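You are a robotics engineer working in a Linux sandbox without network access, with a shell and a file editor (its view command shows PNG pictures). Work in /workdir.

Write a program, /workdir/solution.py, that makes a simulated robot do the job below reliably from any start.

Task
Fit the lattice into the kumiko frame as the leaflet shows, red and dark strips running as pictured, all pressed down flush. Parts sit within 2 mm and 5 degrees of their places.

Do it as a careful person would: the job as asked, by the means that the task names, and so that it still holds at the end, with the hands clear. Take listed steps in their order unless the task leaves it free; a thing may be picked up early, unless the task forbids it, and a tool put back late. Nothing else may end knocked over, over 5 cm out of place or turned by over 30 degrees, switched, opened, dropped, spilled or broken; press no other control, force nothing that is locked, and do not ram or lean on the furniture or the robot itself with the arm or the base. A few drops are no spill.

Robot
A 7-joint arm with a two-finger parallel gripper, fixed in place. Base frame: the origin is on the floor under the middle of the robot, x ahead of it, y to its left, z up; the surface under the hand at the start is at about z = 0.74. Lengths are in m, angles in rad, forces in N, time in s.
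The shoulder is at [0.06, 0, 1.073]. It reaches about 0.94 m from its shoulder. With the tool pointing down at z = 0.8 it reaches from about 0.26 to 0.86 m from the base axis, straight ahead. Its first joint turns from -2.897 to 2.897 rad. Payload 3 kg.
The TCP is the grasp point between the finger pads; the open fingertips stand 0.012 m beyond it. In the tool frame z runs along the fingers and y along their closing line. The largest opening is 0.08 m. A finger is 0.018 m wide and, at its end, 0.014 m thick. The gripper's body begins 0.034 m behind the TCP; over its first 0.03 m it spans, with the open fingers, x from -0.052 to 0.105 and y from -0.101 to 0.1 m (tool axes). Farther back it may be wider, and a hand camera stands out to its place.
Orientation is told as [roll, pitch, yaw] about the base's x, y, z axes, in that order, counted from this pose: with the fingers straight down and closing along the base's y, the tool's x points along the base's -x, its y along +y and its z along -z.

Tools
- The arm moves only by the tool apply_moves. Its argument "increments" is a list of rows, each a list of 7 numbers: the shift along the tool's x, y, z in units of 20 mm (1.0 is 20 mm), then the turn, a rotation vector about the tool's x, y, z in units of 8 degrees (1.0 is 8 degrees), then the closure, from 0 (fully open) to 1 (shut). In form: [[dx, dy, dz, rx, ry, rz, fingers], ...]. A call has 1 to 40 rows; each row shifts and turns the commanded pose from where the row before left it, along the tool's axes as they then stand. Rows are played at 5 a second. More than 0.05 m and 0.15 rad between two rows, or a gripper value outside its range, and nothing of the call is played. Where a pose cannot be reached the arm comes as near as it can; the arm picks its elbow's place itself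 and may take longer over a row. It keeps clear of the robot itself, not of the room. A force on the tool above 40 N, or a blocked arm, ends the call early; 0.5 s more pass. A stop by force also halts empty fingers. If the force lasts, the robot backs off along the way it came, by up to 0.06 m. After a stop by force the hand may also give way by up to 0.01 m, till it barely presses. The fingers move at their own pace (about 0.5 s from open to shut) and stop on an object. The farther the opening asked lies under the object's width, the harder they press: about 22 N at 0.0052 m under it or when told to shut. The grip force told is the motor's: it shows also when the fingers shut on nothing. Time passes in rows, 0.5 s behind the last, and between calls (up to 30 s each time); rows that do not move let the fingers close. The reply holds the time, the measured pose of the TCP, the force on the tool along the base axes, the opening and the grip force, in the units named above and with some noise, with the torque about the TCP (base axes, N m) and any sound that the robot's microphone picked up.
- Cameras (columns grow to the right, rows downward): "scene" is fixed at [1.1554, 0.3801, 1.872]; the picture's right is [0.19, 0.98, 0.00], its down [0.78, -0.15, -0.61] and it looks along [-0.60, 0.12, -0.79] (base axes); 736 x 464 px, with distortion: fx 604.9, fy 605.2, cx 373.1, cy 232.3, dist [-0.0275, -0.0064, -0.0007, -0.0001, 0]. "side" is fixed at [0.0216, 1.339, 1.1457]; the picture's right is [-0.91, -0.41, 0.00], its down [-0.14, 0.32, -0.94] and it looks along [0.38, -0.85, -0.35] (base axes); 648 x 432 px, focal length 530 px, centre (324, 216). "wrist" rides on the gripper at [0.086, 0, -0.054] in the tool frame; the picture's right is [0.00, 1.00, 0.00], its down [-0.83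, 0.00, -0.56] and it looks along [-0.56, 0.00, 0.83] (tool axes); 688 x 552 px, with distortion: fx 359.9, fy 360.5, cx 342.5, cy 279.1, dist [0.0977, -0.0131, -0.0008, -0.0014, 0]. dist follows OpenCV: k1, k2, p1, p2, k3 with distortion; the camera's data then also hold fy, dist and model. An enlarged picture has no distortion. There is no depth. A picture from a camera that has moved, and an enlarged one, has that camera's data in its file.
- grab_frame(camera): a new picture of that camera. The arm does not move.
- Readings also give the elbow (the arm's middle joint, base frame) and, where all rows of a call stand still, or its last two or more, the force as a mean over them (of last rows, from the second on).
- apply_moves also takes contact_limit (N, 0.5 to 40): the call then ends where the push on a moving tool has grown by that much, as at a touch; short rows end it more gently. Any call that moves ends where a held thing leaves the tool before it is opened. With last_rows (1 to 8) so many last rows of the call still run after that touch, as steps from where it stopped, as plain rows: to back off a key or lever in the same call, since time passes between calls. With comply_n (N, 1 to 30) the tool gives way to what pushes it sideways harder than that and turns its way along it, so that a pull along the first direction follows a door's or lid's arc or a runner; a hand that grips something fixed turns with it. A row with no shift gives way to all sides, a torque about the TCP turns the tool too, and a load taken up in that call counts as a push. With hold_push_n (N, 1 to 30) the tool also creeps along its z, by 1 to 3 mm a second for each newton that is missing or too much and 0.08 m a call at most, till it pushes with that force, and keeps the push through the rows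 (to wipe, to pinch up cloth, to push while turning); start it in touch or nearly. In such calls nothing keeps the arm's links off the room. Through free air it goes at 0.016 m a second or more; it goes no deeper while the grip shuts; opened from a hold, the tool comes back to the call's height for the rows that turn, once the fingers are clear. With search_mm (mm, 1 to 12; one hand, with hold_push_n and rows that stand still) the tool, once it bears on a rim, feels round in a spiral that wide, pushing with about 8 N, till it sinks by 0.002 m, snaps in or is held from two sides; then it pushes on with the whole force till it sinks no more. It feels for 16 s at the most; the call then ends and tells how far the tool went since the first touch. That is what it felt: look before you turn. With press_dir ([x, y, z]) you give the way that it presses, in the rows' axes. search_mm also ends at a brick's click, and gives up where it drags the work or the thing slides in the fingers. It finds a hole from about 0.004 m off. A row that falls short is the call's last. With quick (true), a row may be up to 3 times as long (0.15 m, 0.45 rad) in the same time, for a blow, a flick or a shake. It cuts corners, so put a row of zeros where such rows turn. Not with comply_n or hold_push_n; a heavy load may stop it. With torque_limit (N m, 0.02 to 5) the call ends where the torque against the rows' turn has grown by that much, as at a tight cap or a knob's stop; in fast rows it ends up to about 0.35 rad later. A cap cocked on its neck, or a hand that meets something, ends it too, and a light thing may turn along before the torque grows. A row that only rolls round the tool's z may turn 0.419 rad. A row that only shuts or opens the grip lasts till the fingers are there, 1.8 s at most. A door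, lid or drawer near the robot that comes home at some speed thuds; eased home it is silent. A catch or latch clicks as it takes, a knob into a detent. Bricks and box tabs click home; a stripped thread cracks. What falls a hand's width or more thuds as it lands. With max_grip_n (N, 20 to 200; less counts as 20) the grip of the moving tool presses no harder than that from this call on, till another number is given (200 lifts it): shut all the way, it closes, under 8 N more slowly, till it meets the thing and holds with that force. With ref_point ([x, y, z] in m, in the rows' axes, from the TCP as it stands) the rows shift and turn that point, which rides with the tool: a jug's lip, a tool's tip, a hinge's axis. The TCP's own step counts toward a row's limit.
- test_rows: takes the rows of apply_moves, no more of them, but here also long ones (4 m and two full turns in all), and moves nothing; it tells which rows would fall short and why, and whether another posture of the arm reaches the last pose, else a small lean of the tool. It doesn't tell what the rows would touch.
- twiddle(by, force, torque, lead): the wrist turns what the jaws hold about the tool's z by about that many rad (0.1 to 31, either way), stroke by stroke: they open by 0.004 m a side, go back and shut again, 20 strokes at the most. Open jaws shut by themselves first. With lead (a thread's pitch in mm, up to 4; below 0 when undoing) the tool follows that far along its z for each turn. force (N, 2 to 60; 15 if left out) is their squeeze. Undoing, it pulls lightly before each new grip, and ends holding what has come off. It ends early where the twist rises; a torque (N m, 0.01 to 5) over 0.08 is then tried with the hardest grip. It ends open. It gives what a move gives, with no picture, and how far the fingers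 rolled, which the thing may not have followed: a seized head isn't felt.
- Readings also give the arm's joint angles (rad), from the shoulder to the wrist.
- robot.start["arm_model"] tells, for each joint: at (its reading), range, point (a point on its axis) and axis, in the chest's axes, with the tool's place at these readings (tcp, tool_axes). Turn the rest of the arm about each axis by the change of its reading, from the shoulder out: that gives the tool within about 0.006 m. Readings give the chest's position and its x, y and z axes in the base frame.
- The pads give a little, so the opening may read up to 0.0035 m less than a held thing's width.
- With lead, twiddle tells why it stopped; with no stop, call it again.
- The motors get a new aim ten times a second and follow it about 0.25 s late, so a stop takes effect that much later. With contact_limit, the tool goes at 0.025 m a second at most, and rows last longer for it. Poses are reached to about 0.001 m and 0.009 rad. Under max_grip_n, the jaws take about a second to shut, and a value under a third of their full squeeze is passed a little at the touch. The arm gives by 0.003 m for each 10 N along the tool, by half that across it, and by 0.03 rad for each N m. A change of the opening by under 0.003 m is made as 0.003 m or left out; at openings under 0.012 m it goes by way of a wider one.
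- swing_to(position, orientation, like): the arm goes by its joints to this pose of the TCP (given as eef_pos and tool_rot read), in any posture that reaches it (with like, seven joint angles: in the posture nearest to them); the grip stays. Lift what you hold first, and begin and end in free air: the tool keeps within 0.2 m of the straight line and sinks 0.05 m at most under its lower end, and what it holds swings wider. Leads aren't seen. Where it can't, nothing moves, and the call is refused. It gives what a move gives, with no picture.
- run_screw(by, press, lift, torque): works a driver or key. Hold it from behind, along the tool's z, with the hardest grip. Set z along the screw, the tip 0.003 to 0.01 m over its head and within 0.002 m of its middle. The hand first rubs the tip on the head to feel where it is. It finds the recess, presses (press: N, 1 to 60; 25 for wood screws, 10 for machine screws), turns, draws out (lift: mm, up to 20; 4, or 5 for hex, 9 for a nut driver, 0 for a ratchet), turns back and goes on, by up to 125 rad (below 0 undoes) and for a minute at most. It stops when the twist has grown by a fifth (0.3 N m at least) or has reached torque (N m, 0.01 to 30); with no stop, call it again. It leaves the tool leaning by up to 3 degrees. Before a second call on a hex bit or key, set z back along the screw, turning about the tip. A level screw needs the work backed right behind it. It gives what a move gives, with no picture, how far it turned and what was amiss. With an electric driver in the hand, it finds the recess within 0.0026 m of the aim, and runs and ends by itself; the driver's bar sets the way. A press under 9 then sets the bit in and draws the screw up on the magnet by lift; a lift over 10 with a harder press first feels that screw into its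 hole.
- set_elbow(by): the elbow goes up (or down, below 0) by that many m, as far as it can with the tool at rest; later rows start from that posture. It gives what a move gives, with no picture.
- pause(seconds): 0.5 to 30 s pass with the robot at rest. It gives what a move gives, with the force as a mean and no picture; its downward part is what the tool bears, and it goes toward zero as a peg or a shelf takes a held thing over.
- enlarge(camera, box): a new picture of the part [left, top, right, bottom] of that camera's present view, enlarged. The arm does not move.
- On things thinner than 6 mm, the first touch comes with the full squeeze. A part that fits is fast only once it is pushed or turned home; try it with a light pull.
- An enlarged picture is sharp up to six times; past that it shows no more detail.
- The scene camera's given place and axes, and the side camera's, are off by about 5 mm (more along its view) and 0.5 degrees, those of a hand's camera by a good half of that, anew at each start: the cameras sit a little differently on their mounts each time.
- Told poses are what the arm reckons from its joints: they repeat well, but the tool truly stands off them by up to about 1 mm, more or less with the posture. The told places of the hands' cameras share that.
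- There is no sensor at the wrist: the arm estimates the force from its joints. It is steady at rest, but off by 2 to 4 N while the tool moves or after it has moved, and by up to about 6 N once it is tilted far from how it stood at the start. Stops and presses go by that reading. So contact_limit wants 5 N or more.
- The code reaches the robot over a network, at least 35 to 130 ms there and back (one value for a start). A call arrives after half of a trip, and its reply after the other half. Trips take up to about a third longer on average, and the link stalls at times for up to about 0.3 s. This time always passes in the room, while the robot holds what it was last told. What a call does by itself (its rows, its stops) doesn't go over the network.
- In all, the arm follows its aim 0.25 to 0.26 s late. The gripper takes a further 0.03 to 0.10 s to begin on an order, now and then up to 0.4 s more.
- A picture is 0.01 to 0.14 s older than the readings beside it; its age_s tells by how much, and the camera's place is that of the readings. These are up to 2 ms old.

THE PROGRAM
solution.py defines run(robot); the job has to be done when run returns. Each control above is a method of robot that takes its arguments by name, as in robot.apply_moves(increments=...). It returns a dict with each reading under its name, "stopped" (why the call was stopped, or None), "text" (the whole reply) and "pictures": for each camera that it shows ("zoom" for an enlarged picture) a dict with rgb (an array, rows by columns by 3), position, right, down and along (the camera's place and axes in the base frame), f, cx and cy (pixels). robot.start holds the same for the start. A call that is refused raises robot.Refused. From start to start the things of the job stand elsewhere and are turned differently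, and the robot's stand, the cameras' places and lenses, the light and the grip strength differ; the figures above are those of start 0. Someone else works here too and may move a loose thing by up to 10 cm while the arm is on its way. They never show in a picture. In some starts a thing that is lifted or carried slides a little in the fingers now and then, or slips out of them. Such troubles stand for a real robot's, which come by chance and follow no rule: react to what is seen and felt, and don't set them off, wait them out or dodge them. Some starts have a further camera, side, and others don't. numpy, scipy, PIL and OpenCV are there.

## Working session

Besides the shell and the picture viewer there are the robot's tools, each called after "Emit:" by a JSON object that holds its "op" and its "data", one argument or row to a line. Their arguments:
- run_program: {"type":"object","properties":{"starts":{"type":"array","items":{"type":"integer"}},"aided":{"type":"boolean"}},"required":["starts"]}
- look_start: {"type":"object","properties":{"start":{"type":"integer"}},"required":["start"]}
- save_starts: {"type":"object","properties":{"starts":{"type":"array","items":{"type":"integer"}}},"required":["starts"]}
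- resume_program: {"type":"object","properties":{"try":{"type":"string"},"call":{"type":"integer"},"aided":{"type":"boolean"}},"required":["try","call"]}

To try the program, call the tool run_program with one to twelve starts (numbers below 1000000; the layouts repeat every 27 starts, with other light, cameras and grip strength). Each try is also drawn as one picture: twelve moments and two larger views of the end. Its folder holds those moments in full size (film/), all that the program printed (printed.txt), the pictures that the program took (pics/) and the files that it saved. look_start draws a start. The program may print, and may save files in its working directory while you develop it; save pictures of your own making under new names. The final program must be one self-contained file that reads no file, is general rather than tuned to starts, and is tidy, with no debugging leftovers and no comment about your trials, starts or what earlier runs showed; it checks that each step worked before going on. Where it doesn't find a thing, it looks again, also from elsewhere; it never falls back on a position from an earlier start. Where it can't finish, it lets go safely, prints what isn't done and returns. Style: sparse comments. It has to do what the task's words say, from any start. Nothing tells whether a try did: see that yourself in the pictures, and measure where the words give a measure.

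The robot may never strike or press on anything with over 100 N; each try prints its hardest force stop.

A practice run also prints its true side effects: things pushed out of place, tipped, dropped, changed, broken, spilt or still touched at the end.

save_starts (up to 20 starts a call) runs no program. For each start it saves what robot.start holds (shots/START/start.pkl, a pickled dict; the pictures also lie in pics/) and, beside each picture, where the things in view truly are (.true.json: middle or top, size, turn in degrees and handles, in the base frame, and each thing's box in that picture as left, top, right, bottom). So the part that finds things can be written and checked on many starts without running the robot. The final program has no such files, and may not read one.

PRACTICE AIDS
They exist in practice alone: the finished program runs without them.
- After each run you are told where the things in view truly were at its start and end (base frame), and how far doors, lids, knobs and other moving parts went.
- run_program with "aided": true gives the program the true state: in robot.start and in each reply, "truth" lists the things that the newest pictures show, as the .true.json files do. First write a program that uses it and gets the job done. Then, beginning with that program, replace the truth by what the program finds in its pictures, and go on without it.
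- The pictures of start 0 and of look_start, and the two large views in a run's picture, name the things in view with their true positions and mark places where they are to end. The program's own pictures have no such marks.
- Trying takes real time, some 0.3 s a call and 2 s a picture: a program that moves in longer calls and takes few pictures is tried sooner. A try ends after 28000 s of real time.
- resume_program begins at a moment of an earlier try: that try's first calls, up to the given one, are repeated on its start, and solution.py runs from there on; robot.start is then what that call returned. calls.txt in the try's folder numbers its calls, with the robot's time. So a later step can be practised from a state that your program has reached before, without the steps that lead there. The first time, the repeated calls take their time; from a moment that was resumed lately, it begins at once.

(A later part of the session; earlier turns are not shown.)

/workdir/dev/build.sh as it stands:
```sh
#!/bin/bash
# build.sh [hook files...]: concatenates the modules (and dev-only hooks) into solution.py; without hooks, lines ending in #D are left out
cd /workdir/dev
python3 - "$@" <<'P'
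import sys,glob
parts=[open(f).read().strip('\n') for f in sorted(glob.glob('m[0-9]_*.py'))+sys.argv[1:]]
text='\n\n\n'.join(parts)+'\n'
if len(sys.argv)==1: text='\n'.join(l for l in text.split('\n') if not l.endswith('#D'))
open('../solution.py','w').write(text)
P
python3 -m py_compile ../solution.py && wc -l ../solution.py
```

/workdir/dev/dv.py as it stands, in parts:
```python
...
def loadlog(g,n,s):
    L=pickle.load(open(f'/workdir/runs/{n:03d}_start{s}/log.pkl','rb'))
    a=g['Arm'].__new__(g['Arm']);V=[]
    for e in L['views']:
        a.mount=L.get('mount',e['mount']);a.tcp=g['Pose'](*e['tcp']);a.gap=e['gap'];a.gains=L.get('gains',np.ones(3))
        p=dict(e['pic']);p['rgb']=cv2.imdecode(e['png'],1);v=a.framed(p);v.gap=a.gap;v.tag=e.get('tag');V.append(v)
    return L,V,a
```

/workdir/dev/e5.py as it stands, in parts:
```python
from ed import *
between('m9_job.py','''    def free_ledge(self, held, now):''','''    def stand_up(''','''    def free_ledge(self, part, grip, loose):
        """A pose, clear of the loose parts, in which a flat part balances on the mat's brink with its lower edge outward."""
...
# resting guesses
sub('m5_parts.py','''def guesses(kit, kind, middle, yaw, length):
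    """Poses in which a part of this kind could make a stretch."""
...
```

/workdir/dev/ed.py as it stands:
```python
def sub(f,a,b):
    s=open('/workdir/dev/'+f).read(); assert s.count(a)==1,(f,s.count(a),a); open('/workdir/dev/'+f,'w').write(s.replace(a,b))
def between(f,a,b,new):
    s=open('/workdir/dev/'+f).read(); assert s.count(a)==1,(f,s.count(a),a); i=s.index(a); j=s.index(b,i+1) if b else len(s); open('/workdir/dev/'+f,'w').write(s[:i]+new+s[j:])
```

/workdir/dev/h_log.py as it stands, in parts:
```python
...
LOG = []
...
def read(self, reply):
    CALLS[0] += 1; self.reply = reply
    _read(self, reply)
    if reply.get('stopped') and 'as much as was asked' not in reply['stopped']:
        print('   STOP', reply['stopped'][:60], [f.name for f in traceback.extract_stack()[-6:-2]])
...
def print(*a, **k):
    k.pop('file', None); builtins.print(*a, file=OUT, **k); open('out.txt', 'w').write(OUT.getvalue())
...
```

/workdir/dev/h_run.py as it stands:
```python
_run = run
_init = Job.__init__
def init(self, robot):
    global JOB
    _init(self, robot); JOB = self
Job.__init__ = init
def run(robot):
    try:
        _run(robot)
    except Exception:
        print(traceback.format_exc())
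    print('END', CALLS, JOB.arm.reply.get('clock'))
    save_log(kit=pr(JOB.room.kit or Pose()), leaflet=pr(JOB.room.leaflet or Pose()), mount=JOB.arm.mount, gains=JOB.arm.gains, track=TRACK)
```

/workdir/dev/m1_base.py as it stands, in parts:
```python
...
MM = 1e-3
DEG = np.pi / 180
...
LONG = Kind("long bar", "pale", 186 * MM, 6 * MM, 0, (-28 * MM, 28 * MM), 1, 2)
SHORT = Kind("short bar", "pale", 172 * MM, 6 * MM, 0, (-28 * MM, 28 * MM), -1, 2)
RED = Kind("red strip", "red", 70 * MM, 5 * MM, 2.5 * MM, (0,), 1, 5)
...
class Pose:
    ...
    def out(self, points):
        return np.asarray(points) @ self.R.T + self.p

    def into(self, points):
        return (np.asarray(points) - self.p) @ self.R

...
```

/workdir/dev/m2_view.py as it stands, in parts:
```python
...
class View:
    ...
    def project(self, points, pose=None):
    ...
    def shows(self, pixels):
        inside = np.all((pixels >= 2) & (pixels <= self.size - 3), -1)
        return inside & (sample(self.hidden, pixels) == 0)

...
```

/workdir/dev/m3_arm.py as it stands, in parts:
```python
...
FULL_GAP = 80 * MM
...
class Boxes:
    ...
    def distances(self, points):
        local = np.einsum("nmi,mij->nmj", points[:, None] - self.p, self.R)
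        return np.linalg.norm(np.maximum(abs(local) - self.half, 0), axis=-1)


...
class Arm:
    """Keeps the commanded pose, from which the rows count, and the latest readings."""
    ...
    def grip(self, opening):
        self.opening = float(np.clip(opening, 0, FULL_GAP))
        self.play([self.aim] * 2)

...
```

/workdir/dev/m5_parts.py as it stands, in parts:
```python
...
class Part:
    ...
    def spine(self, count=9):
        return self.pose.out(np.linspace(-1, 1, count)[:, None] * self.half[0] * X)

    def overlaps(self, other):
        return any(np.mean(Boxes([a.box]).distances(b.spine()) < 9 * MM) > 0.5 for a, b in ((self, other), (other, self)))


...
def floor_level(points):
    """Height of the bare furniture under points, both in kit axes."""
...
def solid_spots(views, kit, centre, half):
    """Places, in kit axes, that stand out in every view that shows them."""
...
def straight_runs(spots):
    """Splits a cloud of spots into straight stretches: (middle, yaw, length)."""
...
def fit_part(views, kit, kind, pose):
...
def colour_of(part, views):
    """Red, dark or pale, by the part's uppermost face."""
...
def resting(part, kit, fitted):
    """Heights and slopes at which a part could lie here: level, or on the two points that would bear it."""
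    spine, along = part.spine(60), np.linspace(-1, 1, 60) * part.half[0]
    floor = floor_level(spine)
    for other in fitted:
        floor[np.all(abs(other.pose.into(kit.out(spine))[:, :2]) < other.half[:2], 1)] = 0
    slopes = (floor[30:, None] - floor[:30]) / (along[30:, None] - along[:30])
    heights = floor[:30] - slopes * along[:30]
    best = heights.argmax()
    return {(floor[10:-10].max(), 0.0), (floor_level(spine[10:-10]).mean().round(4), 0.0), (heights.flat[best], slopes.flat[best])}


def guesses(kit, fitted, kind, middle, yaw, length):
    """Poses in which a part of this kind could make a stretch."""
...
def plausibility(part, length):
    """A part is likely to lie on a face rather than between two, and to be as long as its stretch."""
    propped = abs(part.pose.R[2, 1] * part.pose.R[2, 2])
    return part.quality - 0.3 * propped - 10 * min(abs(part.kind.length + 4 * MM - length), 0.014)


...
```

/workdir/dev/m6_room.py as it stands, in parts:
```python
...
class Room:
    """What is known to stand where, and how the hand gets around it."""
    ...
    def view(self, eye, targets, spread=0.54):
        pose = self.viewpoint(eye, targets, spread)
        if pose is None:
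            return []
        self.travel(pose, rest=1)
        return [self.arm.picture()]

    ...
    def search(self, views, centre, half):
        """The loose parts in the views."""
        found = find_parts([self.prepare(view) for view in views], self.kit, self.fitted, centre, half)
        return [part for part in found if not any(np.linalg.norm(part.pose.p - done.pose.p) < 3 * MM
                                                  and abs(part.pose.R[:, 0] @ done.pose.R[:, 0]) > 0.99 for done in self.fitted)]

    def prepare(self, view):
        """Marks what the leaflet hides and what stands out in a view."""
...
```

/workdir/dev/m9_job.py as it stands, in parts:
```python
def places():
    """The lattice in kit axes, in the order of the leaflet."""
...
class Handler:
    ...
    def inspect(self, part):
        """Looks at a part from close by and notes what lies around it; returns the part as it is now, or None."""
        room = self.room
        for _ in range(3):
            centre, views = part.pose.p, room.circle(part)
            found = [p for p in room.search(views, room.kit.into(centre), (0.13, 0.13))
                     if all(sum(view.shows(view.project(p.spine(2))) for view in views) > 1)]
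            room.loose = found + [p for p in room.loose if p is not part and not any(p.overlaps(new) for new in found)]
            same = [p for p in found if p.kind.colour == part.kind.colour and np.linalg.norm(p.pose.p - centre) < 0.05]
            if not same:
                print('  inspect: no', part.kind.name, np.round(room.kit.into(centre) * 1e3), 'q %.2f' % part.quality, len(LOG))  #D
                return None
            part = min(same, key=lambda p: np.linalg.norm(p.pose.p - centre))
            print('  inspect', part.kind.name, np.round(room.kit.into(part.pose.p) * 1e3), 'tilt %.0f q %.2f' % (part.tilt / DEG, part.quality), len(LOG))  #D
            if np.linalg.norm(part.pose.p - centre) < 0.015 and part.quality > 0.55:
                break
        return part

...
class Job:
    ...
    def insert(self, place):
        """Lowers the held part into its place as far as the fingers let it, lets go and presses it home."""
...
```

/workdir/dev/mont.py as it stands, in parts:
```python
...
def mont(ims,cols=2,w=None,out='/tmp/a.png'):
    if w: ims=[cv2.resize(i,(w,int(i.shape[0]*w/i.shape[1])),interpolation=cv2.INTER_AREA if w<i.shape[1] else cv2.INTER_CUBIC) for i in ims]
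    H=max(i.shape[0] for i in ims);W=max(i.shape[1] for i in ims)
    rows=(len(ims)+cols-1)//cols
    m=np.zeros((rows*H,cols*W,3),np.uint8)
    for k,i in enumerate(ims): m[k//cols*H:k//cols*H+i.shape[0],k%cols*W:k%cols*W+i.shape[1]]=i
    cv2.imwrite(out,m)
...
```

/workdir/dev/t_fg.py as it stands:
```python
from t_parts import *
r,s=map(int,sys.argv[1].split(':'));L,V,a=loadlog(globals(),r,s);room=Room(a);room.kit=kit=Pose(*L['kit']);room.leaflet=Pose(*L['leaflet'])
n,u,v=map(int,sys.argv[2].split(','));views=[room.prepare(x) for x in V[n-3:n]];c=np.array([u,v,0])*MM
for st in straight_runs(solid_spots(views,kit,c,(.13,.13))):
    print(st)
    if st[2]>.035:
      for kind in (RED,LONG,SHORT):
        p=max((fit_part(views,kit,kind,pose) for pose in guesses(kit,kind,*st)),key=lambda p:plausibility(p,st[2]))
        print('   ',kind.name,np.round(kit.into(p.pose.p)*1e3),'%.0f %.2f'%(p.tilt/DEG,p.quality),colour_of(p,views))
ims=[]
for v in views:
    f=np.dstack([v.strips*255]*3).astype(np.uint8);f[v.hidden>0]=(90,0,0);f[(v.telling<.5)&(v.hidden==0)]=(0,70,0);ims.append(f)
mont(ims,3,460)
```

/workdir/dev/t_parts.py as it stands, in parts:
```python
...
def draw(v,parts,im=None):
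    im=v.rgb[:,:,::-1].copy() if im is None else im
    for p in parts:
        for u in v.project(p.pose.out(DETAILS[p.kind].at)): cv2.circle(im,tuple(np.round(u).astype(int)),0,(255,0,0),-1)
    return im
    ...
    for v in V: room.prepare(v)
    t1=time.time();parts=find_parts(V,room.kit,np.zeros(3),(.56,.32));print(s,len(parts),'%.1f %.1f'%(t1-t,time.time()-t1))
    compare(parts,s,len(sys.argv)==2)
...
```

```bash
cd /workdir/dev; cat > e6.py <<'P'
from ed import *
sub('m5_parts.py','''    return {(floor[10:-10].max(), 0.0), (floor_level(spine[10:-10]).mean().round(4), 0.0), (heights.flat[best], slopes.flat[best])}
''','''    options = [(floor[10:-10].max(), 0), (floor_level(spine[10:-10]).mean(), 0), (heights.flat[best], slopes.flat[best])]
    return np.unique(np.round(options, 3), axis=0)
''')
between('m9_job.py','''            found = [p for p in room.search(views, room.kit.into(centre)''','''            print('  inspect', part.kind.name''','''            found = room.search(views, room.kit.into(centre), (0.13, 0.13))
            same = [p for p in found if p.kind.colour == part.kind.colour and Boxes([part.box]).distances(p.pose.p[None]) < 0.04]
            same = sorted(same, key=lambda p: np.linalg.norm(p.pose.p - centre))[:1]
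            found = [p for p in found if p in same or all(sum(view.shows(view.project(p.spine(2))) for view in views) > 1)]
            room.loose = found + [p for p in room.loose if p is not part and not any(p.overlaps(new) for new in found)]
            if not same:
                print('  inspect: no', part.kind.name, np.round(room.kit.into(centre) * 1e3), 'q %.2f' % part.quality, len(LOG))  #D
                return None
            part = same[0]
''')
P
python3 e6.py; sed -i 's/find_parts(V,room.kit,np/find_parts(V,room.kit,[],np/' t_parts.py; sed -i 's/guesses(kit,kind/guesses(kit,[],kind/' t_fg.py
cat > h_drop.py <<'P'
RNG = np.random.default_rng()
DROPS = [0]
_play = Arm.play
def play(self, poses, **options):
    names = [f.name for f in traceback.extract_stack()[-4:-1]]
    held = 'JOB' in globals() and JOB.handler.held
    if held and names[:2] == ['rest_on_rim', 'travel'] and len(poses) > 3 and DROPS[0] < 6 and RNG.random() < 0.36:
        near = [i for i, p in enumerate(poses) if np.linalg.norm((p.p - JOB.room.kit.p)[:2]) < 0.17]
        k = int(RNG.choice(near))
        DROPS[0] += 1
        if k: _play(self, poses[:k])
        rows = self.rows([poses[min(k + i, len(poses) - 1)] for i in (0, 0, 1, 1, 1, 1)])
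        for i in (0, 1, 2): rows[i][6] = 1 - 0.013 / FULL_GAP
        self.read(self.robot.apply_moves(increments=rows))
        self.aim = self.tcp
        self.grip(0)
        print('DROP', held.kind.name, np.round(JOB.room.kit.into(self.tcp.p) * 1e3), len(JOB.room.fitted))
        self.stopped = 'dropped'
        return False
    return _play(self, poses, **options)
Arm.play = play
P
./build.sh h_log.py h_drop.py h_run.py; python3 t_parts.py 25:13 25:74 | cut -c1-150
```

```text
1991 ../solution.py
13 15 1.7 9.7
  EXTRA dark strip [0.404 0.162 0.737] 0.48
   q [0.75 0.76 0.77 0.77 0.78 0.79 0.81 0.84 0.87 0.88 0.9  0.93 0.93 0.94]
74 14 1.4 11.0
   dark walnut strip OK [ 4.236 -0.011 -2.721] dyaw 0.5 tilt 74/0 q 0.73
   q [0.66 0.7  0.7  0.73 0.75 0.78 0.79 0.79 0.81 0.82 0.83 0.85 0.86 0.86]
```

Emit:
{"op": "run_program", "data": {
  "starts": [8,15,24,2,23,14],
  "aided": true
}}

```text
start 8: the program ran to its end; ended at 1878 s after 1311 calls; force stops 1, the hardest at 40 N; side effects: none; picture: runs/030_start8/film.png
truly, at the start (base frame, m): long lattice bar middle [0.837, 0.14, 0.756], turned -89.0 degrees; short lattice bar middle [0.775, -0.335, 0.756], turned -17.0 degrees; long lattice bar middle [0.786, 0.166, 0.756], turned -99.0 degrees; short lattice bar middle [0.694, -0.486, 0.756], turned 173.0 degrees; red padauk strip middle [0.841, -0.095, 0.756], turned 103.0 degrees; dark walnut strip middle [0.677, -0.278, 0.756], turned -158.0 degrees; red padauk strip middle [0.701, 0.029, 0.756], turned -5.0 degrees; dark walnut strip middle [0.776, -0.41, 0.756], turned 74.0 degrees; red padauk strip middle [0.594, 0.057, 0.756], turned -115.0 degrees; dark walnut strip middle [0.574, -0.385, 0.756], turned -175.0 degrees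; red padauk strip middle [0.702, 0.269, 0.756], turned -72.0 degrees; dark walnut strip middle [0.646, -0.447, 0.756], turned 16.0 degrees; red padauk strip middle [0.64, 0.13, 0.756], turned -88.0 degrees; dark walnut strip middle [0.657, -0.399, 0.756], turned 168.0 degrees; oak kumiko frame middle [0.715, -0.115, 0.758], turned -90.0 degrees; kumiko kit board middle [0.725, -0.115, 0.748], turned -90.0 degrees
truly, at the end (base frame, m): long lattice bar middle [0.688, -0.115, 0.759], turned -90.0 degrees; short lattice bar middle [0.716, -0.087, 0.759], turned 0.0 degrees; long lattice bar middle [0.744, -0.115, 0.759], turned -90.0 degrees; short lattice bar middle [0.716, -0.143, 0.759], turned -180.0 degrees; red padauk strip middle [0.66, -0.059, 0.759], turned 135.0 degrees; dark walnut strip middle [0.66, -0.171, 0.759], turned -45.0 degrees; red padauk strip middle [0.772, -0.059, 0.759], turned 46.0 degrees; dark walnut strip middle [0.66, -0.059, 0.759], turned 45.0 degrees; red padauk strip middle [0.66, -0.171, 0.759], turned 45.0 degrees; dark walnut strip middle [0.772, -0.059, 0.759], turned 135.0 degrees; red padauk strip middle [0.772, -0.171, 0.759], turned 135.0 degrees; dark walnut strip middle [0.716, -0.115, 0.759], turned 45.0 degrees; red padauk strip middle [0.716, -0.115, 0.759], turned 135.0 degrees; dark walnut strip middle [0.772, -0.171, 0.759], turned -135.0 degrees; oak kumiko frame middle [0.716, -0.115, 0.758], turned -90.0 degrees; kumiko kit board middle [0.725, -0.115, 0.748], turned -90.0 degrees

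start 15: the program ran to its end; ended at 1478 s after 1035 calls; force stops 1, the hardest at 40 N; side effects: none; picture: runs/030_start15/film.png
truly, at the start (base frame, m): long lattice bar middle [0.619, 0.173, 0.756], turned -37.0 degrees; short lattice bar middle [0.225, 0.542, 0.756], turned -61.0 degrees; long lattice bar middle [0.598, 0.258, 0.756], turned 133.0 degrees; short lattice bar middle [0.237, 0.619, 0.756], turned 136.0 degrees; red padauk strip middle [0.562, 0.386, 0.756], turned -132.0 degrees; dark walnut strip middle [0.2, 0.69, 0.756], turned 137.0 degrees; red padauk strip middle [0.615, 0.336, 0.756], turned -1.0 degrees; dark walnut strip middle [0.412, 0.751, 0.756], turned -114.0 degrees; red padauk strip middle [0.73, 0.264, 0.756], turned 117.0 degrees; dark walnut strip middle [0.357, 0.647, 0.756], turned 141.0 degrees; red padauk strip middle [0.769, 0.377, 0.756], turned 6.0 degrees; dark walnut strip middle [0.195, 0.762, 0.756], turned 19.0 degrees; red padauk strip middle [0.686, 0.465, 0.756], turned -59.0 degrees; dark walnut strip middle [0.367, 0.781, 0.756], turned -113.0 degrees; kumiko leaflet middle [0.273, 0.294, 0.873], turned 135.0 degrees; oak kumiko frame middle [0.474, 0.495, 0.758], turned 135.0 degrees
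truly, at the end (base frame, m): long lattice bar middle [0.455, 0.476, 0.759], turned -45.0 degrees; short lattice bar middle [0.455, 0.516, 0.759], turned -135.0 degrees; long lattice bar middle [0.494, 0.516, 0.759], turned 135.0 degrees; short lattice bar middle [0.494, 0.476, 0.759], turned 45.0 degrees; red padauk strip middle [0.554, 0.496, 0.759], turned 0.0 degrees; dark walnut strip middle [0.475, 0.496, 0.759], turned 90.0 degrees; red padauk strip middle [0.475, 0.417, 0.759], turned 90.0 degrees; dark walnut strip middle [0.554, 0.496, 0.759], turned -90.0 degrees; red padauk strip middle [0.396, 0.496, 0.759], turned 180.0 degrees; dark walnut strip middle [0.396, 0.496, 0.759], turned 90.0 degrees; red padauk strip middle [0.475, 0.575, 0.759], turned 90.0 degrees; dark walnut strip middle [0.474, 0.417, 0.759], turned 0.0 degrees; red padauk strip middle [0.475, 0.496, 0.759], turned 0.0 degrees; dark walnut strip middle [0.475, 0.575, 0.759], turned 0.0 degrees; oak kumiko frame middle [0.474, 0.496, 0.758], turned 135.0 degrees; kumiko kit board middle [0.467, 0.488, 0.748], turned 135.0 degrees

start 24: the program ran to its end; ended at 936 s after 583 calls; force stops 0; side effects: none; picture: runs/030_start24/film.png
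truly, at the start (base frame, m): long lattice bar middle [0.787, 0.14, 0.756], turned -89.0 degrees; short lattice bar middle [0.834, -0.437, 0.756], turned 94.0 degrees; long lattice bar middle [0.859, 0.205, 0.753], turned -108.0 degrees; short lattice bar middle [0.535, -0.113, 0.756], turned -99.0 degrees; red padauk strip middle [0.757, 0.052, 0.756], turned 94.0 degrees; dark walnut strip middle [0.733, -0.297, 0.756], turned -51.0 degrees; red padauk strip middle [0.676, 0.144, 0.756], turned 153.0 degrees; dark walnut strip middle [0.65, -0.383, 0.756], turned 158.0 degrees; red padauk strip middle [0.628, 0.198, 0.756], turned -159.0 degrees; dark walnut strip middle [0.824, -0.295, 0.756], turned -85.0 degrees; red padauk strip middle [0.538, 0.101, 0.756], turned 18.0 degrees; dark walnut strip middle [0.501, -0.377, 0.749], turned 142.0 degrees; red padauk strip middle [0.671, 0.273, 0.756], turned -75.0 degrees; dark walnut strip middle [0.567, -0.475, 0.756], turned 172.0 degrees; oak kumiko frame middle [0.665, -0.115, 0.758], turned -90.0 degrees; kumiko kit board middle [0.675, -0.115, 0.748], turned -90.0 degrees
truly, at the end (base frame, m): long lattice bar middle [0.637, -0.115, 0.759], turned 90.0 degrees; short lattice bar middle [0.834, -0.437, 0.756], turned 94.0 degrees; long lattice bar middle [0.679, -0.068, 0.77], turned -120.0 degrees; short lattice bar middle [0.535, -0.113, 0.756], turned -99.0 degrees; red padauk strip middle [0.757, 0.052, 0.756], turned 94.0 degrees; dark walnut strip middle [0.733, -0.297, 0.756], turned -51.0 degrees; red padauk strip middle [0.676, 0.144, 0.756], turned 153.0 degrees; dark walnut strip middle [0.65, -0.383, 0.756], turned 158.0 degrees; red padauk strip middle [0.628, 0.198, 0.756], turned -159.0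 degrees; dark walnut strip middle [0.824, -0.295, 0.756], turned -85.0 degrees; red padauk strip middle [0.538, 0.101, 0.756], turned 18.0 degrees; dark walnut strip middle [0.501, -0.377, 0.749], turned 142.0 degrees; red padauk strip middle [0.671, 0.273, 0.756], turned -75.0 degrees; dark walnut strip middle [0.567, -0.475, 0.756], turned 172.0 degrees; oak kumiko frame middle [0.665, -0.115, 0.758], turned -90.0 degrees; kumiko kit board middle [0.675, -0.115, 0.748], turned -90.0 degrees

start 2: the program ran to its end; ended at 2092 s after 1431 calls; force stops 0; side effects: none; picture: runs/030_start2/film.png
truly, at the start (base frame, m): long lattice bar middle [0.639, 0.158, 0.756], turned 136.0 degrees; short lattice bar middle [0.186, 0.524, 0.75], turned 156.0 degrees; long lattice bar middle [0.597, 0.14, 0.756], turned 136.0 degrees; short lattice bar middle [0.239, 0.638, 0.756], turned -8.0 degrees; red padauk strip middle [0.561, 0.255, 0.756], turned -146.0 degrees; dark walnut strip middle [0.462, 0.649, 0.756], turned 14.0 degrees; red padauk strip middle [0.723, 0.158, 0.756], turned -110.0 degrees; dark walnut strip middle [0.607, 0.549, 0.756], turned -42.0 degrees; red padauk strip middle [0.691, 0.368, 0.756], turned 68.0 degrees; dark walnut strip middle [0.655, 0.477, 0.756], turned -46.0 degrees; red padauk strip middle [0.856, 0.322, 0.756], turned 9.0 degrees; dark walnut strip middle [0.345, 0.703, 0.756], turned 151.0 degrees; red padauk strip middle [0.75, 0.329, 0.756], turned -107.0 degrees; dark walnut strip middle [0.453, 0.721, 0.756], turned -94.0 degrees; kumiko leaflet middle [0.327, 0.23, 0.873], turned 134.0 degrees; oak kumiko frame middle [0.544, 0.424, 0.758], turned 135.0 degrees
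truly, at the end (base frame, m): long lattice bar middle [0.526, 0.405, 0.759], turned 135.0 degrees; short lattice bar middle [0.526, 0.445, 0.759], turned -135.0 degrees; long lattice bar middle [0.565, 0.444, 0.759], turned 135.0 degrees; short lattice bar middle [0.565, 0.405, 0.759], turned -135.0 degrees; red padauk strip middle [0.625, 0.425, 0.759], turned 0.0 degrees; dark walnut strip middle [0.545, 0.425, 0.759], turned 90.0 degrees; red padauk strip middle [0.546, 0.425, 0.759], turned -180.0 degrees; dark walnut strip middle [0.466, 0.425, 0.759], turned -90.0 degrees; red padauk strip middle [0.546, 0.504, 0.759], turned 90.0 degrees; dark walnut strip middle [0.546, 0.504, 0.759], turned 0.0 degrees; red padauk strip middle [0.546, 0.346, 0.759], turned 90.0 degrees; dark walnut strip middle [0.546, 0.345, 0.759], turned 0.0 degrees; red padauk strip middle [0.466, 0.425, 0.759], turned 0.0 degrees; dark walnut strip middle [0.625, 0.425, 0.759], turned -90.0 degrees; oak kumiko frame middle [0.545, 0.425, 0.758], turned 135.0 degrees; kumiko kit board middle [0.538, 0.417, 0.748], turned 135.0 degrees

start 23: the program ran to its end; ended at 1079 s after 704 calls; force stops 0; side effects: none; picture: runs/030_start23/film.png
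truly, at the start (base frame, m): long lattice bar middle [0.568, 0.228, 0.756], turned 136.0 degrees; short lattice bar middle [0.188, 0.597, 0.756], turned 23.0 degrees; long lattice bar middle [0.598, 0.258, 0.756], turned 133.0 degrees; short lattice bar middle [0.253, 0.717, 0.756], turned 132.0 degrees; red padauk strip middle [0.433, 0.358, 0.756], turned 138.0 degrees; dark walnut strip middle [0.311, 0.816, 0.756], turned 148.0 degrees; red padauk strip middle [0.542, 0.192, 0.756], turned 101.0 degrees; dark walnut strip middle [0.147, 0.693, 0.756], turned 151.0 degrees; red padauk strip middle [0.786, 0.256, 0.756], turned -8.0 degrees; dark walnut strip middle [0.365, 0.601, 0.756], turned 136.0 degrees; red padauk strip middle [0.791, 0.405, 0.742], turned -42.0 degrees; dark walnut strip middle [0.274, 0.561, 0.756], turned -41.0 degrees; red padauk strip middle [0.706, 0.47, 0.756], turned -143.0 degrees; dark walnut strip middle [0.275, 0.75, 0.756], turned 105.0 degrees; kumiko leaflet middle [0.273, 0.294, 0.873], turned 135.0 degrees; oak kumiko frame middle [0.474, 0.495, 0.758], turned 135.0 degrees
truly, at the end (base frame, m): long lattice bar middle [0.454, 0.475, 0.759], turned -45.0 degrees; short lattice bar middle [0.494, 0.476, 0.759], turned -135.0 degrees; long lattice bar middle [0.494, 0.515, 0.759], turned 135.0 degrees; short lattice bar middle [0.413, 0.55, 0.774], turned 60.0 degrees; red padauk strip middle [0.433, 0.358, 0.756], turned 138.0 degrees; dark walnut strip middle [0.311, 0.816, 0.756], turned 148.0 degrees; red padauk strip middle [0.542, 0.192, 0.756], turned 101.0 degrees; dark walnut strip middle [0.147, 0.693, 0.756], turned 151.0 degrees; red padauk strip middle [0.786, 0.256, 0.756], turned -8.0 degrees; dark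 walnut strip middle [0.365, 0.601, 0.756], turned 136.0 degrees; red padauk strip middle [0.791, 0.405, 0.742], turned -42.0 degrees; dark walnut strip middle [0.275, 0.561, 0.756], turned -41.0 degrees; red padauk strip middle [0.707, 0.47, 0.756], turned -143.0 degrees; dark walnut strip middle [0.275, 0.75, 0.756], turned 105.0 degrees; oak kumiko frame middle [0.474, 0.495, 0.758], turned 135.0 degrees; kumiko kit board middle [0.467, 0.488, 0.748], turned 135.0 degrees

start 14: the program ran to its end; ended at 2025 s after 1347 calls; force stops 1, the hardest at 40 N; side effects: none; picture: runs/030_start14/film.png
truly, at the start (base frame, m): long lattice bar middle [0.816, 0.092, 0.756], turned -87.0 degrees; short lattice bar middle [0.827, -0.422, 0.756], turned -134.0 degrees; long lattice bar middle [0.745, 0.14, 0.756], turned -92.0 degrees; short lattice bar middle [0.709, -0.477, 0.756], turned 89.0 degrees; red padauk strip middle [0.69, 0.075, 0.756], turned -86.0 degrees; dark walnut strip middle [0.607, -0.253, 0.756], turned 173.0 degrees; red padauk strip middle [0.667, 0.009, 0.756], turned -1.0 degrees; dark walnut strip middle [0.799, -0.253, 0.756], turned 14.0 degrees; red padauk strip middle [0.57, 0.064, 0.756], turned -166.0 degrees; dark walnut strip middle [0.595, -0.488, 0.756], turned -91.0 degrees; red padauk strip middle [0.598, 0.229, 0.756], turned -33.0 degrees; dark walnut strip middle [0.546, -0.376, 0.756], turned -81.0 degrees; red padauk strip middle [0.644, 0.278, 0.756], turned 177.0 degrees; dark walnut strip middle [0.633, -0.489, 0.756], turned 113.0 degrees; oak kumiko frame middle [0.665, -0.115, 0.758], turned -90.0 degrees; kumiko kit board middle [0.675, -0.115, 0.748], turned -90.0 degrees
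truly, at the end (base frame, m): long lattice bar middle [0.694, -0.116, 0.759], turned -90.0 degrees; short lattice bar middle [0.666, -0.144, 0.759], turned 0.0 degrees; long lattice bar middle [0.638, -0.116, 0.759], turned -90.0 degrees; short lattice bar middle [0.666, -0.088, 0.759], turned 180.0 degrees; red padauk strip middle [0.722, -0.172, 0.759], turned 135.0 degrees; dark walnut strip middle [0.61, -0.171, 0.759], turned 135.0 degrees; red padauk strip middle [0.61, -0.171, 0.759], turned 45.0 degrees; dark walnut strip middle [0.666, -0.115, 0.759], turned 45.0 degrees; red padauk strip middle [0.722, -0.06, 0.759], turned -135.0 degrees; dark walnut strip middle [0.722, -0.172, 0.759], turned -135.0 degrees; red padauk strip middle [0.61, -0.06, 0.759], turned 135.0 degrees; dark walnut strip middle [0.722, -0.059, 0.759], turned -45.0 degrees; red padauk strip middle [0.666, -0.115, 0.759], turned 135.0 degrees; dark walnut strip middle [0.61, -0.059, 0.759], turned -135.0 degrees; oak kumiko frame middle [0.666, -0.116, 0.758], turned -90.0 degrees; kumiko kit board middle [0.675, -0.115, 0.748], turned -90.0 degrees
```

```bash
cd /workdir/dev; cat > rep2.sh <<'E'
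#!/bin/bash
# rep2.sh RUN START: compact log
grep -v "as much as was asked\|^   press 15 -\?0\.[0-7]\|^  inspect.*tilt [0-3] q 0.[6-9]\|^   shows\|^  rest.*q \(0.[7-9].\|1.00\) 0.[5-9]\|^  insert.* -\?[0-8]\.[0-9]* *\] force 10 \|^rim\|^    0\.\|^   at\|way: dropped" /workdir/runs/$1_start$2/out.txt | sed 's/leaflet \[.*\]//; s/Trying again/TA/; s/  */ /g; s/\([0-9]\)\. /\1 /g; s/\.\]/]/g; s/stopped in row//; s/the force on the tool passed its limit at/force/' | cut -c1-110 | tr '\n' ';' | sed 's/DROP/\nDROP/g'; echo
E
chmod +x rep2.sh; for s in 24 23; do echo == $s; ./rep2.sh 030 $s | cut -c1-1100; done; for s in 8 15 2 14; do echo == $s;  ./rep2.sh 030 $s | awk '{print substr($0,1,40), gsub(/TA:/,"")}' | tr '\n' '|'; done
```

```text
== 24
survey [2, 2, 3, 7] 12;
DROP long bar [ 19 -20 30] 0;survey [2, 2, 5, 5] 26; inspect long bar [-55 10 5] tilt 7 q 0.94 29; stage long bar [1 1 0 0 0 0] True; inspect long bar [-319 196 -18] tilt 10 q 0.67 40; stage long bar [1 1 0 0 0.314 0 ] True;
DROP long bar [-136 -44 30] 1;survey [1, 2, 5, 5] 55;
DROP long bar [-10 8 30] 1;survey [1, 2, 5, 5] 69; inspect: no long bar [-47 14 3] q 0.73 72;TA: no long bar is in sight.;survey [1, 2, 5, 4] 82; inspect: no long bar [-47 13 3] q 0.69 85;TA: no long bar is in sight.;survey [1, 2, 5, 5] 95; inspect: no long bar [-47 13 3] q 0.75 98;TA: no long bar is in sight.;survey [1, 2, 5, 4] 108; inspect: no long bar [-47 13 3] q 0.71 111;TA: no long bar is in sight.;survey [0, 3, 5, 5] 121;TA: no long bar is in sight.;survey [1, 2, 5, 5] 131; inspect: no long bar [-47 13 3] q 0.67 134;TA: no long bar is in sight.;survey [0, 3, 5, 5] 144;TA: no long bar is in sight.;survey [1, 2, 5, 5] 154; inspect: no long bar [-47 14 3] q 0.68 157;TA: no long bar is in sight.;survey [1, 2, 5, 5] 167; inspect: no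 long bar [-49 11 -1] q 0.42 170;TA: no long bar is in sight.;survey [1, 2, 5, 5] 180; inspect: no long bar [-47 13 3] q 0.67 183;TA: no long bar is in sight.;survey [0, 2, 5, 5] 193;TA: no long bar is in sight.;survey [2, 1, 5, 5] 203; inspect: no long bar [-47 13 3] q 0.68 209;TA: no long bar is in sight.;Not done: a long bar could not be fitted. Stil
== 23
survey [2, 2, 5, 5] 12;
DROP long bar [-91 -16 30] 1;survey [1, 2, 5, 5] 33; inspect long bar [-107 -29 2] tilt 90 q 0.89 36; stage long bar [2 1 0 0 0 0] True; inspect long bar [-240 -30 -15] tilt 90 q 0.86 40; stand_up 6 at 0.8 gap 11.2 41; stage short bar [ 1 -1 0 0 0 0] True;
DROP short bar [35 12 30] 3;survey [0, 0, 5, 5] 73;TA: no short bar is in sight.;survey [0, 1, 5, 5] 83; inspect: no short bar [85 -8 -0] q 0.51 86;TA: no short bar is in sight.;survey [0, 0, 5, 5] 96;TA: no short bar is in sight.;survey [0, 0, 5, 5] 106;TA: no short bar is in sight.;survey [0, 0, 5, 5] 116;TA: no short bar is in sight.;survey [1, 0, 5, 5] 126; inspect: no long bar [ 89 -11 6] q 0.48 129;TA: no short bar is in sight.;survey [0, 0, 5, 5] 139;TA: no short bar is in sight.;survey [0, 0, 5, 5] 149;TA: no short bar is in sight.;survey [0, 0, 6, 5] 159;TA: no short bar is in sight.;survey [1, 0, 5, 5] 169; inspect: no long bar [ 87 -17 7] q 0.58 172;TA: no short bar is in sight.;survey [0, 0, 5, 5] 182;TA: no short bar is in sight.;survey [0, 0, 5, 5] 192;TA: no short bar is in sight.;survey [0, 0, 5, 5] 202;TA: no short bar is in sight.;Not done: a short bar could not be fitted. Still to fit: short bar, red strip, red strip, red strip, red strip;END [502] 1078.6;
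== 8
survey [2, 2, 5, 5] 12; 0|DROP short bar [ 98 -15 30] 3;survey [0, 0|DROP red strip [-45 23 29] 5;survey [0,  0|DROP red strip [-92 -57 31] 5;survey [0, 0|DROP red strip [-96 69 30] 6;survey [0,  0|DROP red strip [-59 -53 30] 7;survey [0, 0|== 15
survey [2, 2, 5, 5] 12; rest 30 q 0.96 0 0|DROP red strip [-106 10 29] 4;survey [0, 0|DROP red strip [-15 40 32] 5;survey [0,  0|DROP red strip [-71 -49 30] 7;survey [0, 0|== 2
survey [2, 2, 5, 5] 12; insert short bar 0|DROP red strip [-3 4 30] 4;survey [0, 0, 1|DROP red strip [-77 -13 32] 5;survey [0, 0|DROP red strip [-60 54 29] 6;survey [0,  1|DROP dark strip [ 13 -66 30] 12;survey [ 0|== 14
survey [2, 2, 5, 5] 12; stage long bar [ 0|DROP short bar [-20 -14 29] 2;survey [0, 0|DROP short bar [128 2 29] 3;survey [0, 1 0|DROP red strip [-3 2 30] 4;survey [0, 1, 0|DROP red strip [-59 52 30] 6;survey [0,  1|DROP dark strip [ 86 -55 31] 13;survey [ 1|
```

```bash
cd /workdir/dev; cat > t_fg.py <<'P'
from t_parts import *
def setup(arg):
    r,s,nf=map(int,arg.split(':'));L,V,a=loadlog(globals(),r,s);room=Room(a);room.kit=kit=Pose(*L['kit']);room.leaflet=Pose(*L['leaflet'])
    room.fitted=[Part(p.kind,kit@p.pose) for p in places()[:nf]]
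    return L,V,room,kit
if __name__=='__main__':
  L,V,room,kit=setup(sys.argv[1])
  n,u,v=map(int,sys.argv[2].split(','));k=int(os.environ.get('K',3));views=[room.prepare(x) for x in V[n-k:n]];c=np.array([u,v,0])*MM
  for st in straight_runs(solid_spots(views,kit,c,(.13,.13))):
    print(st)
    if st[2]>.035:
      for kind in (RED,LONG,SHORT):
        p=max((fit_part(views,kit,kind,pose) for pose in guesses(kit,room.fitted,kind,*st)),key=lambda p:plausibility(p,st[2]))
        print('   ',kind.name,np.round(kit.into(p.pose.p)*1e3),'%.0f %.2f'%(p.tilt/DEG,p.quality),colour_of(p,views))
  found=room.search(views,c,(.13,.13))
  for p in found: print(p.kind.name,np.round(kit.into(p.pose.p)*1e3,1),'tilt %.0f q %.2f'%(p.tilt/DEG,p.quality))
  ims=[draw(v,found) for v in views[-3:]]
  for v in views[-3:]:
    f=np.dstack([v.strips*255]*3).astype(np.uint8);f[v.hidden>0]=(90,0,0);f[(v.telling<.5)&(v.hidden==0)]=(0,70,0);ims.append(f)
  mont(ims,3,460)
P
python3 t_fg.py 30:24:1 72,-47,14; cp /tmp/a.png /tmp/b.png; python3 t_fg.py 30:23:3 86,85,-8
```

```text
(array([-0.154,  0.093]), np.float64(0.052449959993091905), np.float64(0.0462512970330653))
    red strip [-167.   93.  -11.] 7 0.91 red
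    long bar [-226.   89.  -13.] 3 0.56 red
    short bar [-219.   90.  -12.] 3 0.59 red
(array([-0.062, -0.113]), np.float64(-0.09688219402113642), np.float64(0.04995899090929608))
    red strip [ -53. -122.  -10.] 7 0.58 pale
    long bar [   5. -131.  -11.] 2 0.71 pale
    short bar [  -2. -130.  -10.] 2 0.85 pale
(array([-0.119,  0.053]), np.float64(2.3994497784913214), np.float64(0.03243533428653328))
red strip [-167.3   92.6  -10.9] tilt 0 q 0.91
short bar [  -2.1 -129.7  -10.6] tilt 0 q 0.87
(array([0.143, 0.001]), np.float64(0.04369313887348553), np.float64(0.05212508849755504))
    red strip [152.   1. -10.] 2 0.89 dark
    long bar [211.   3. -11.] 2 0.69 dark
    short bar [204.   3. -11.] 2 0.70 dark
dark strip [151.8   1.5 -10.6] tilt 0 q 0.89
```

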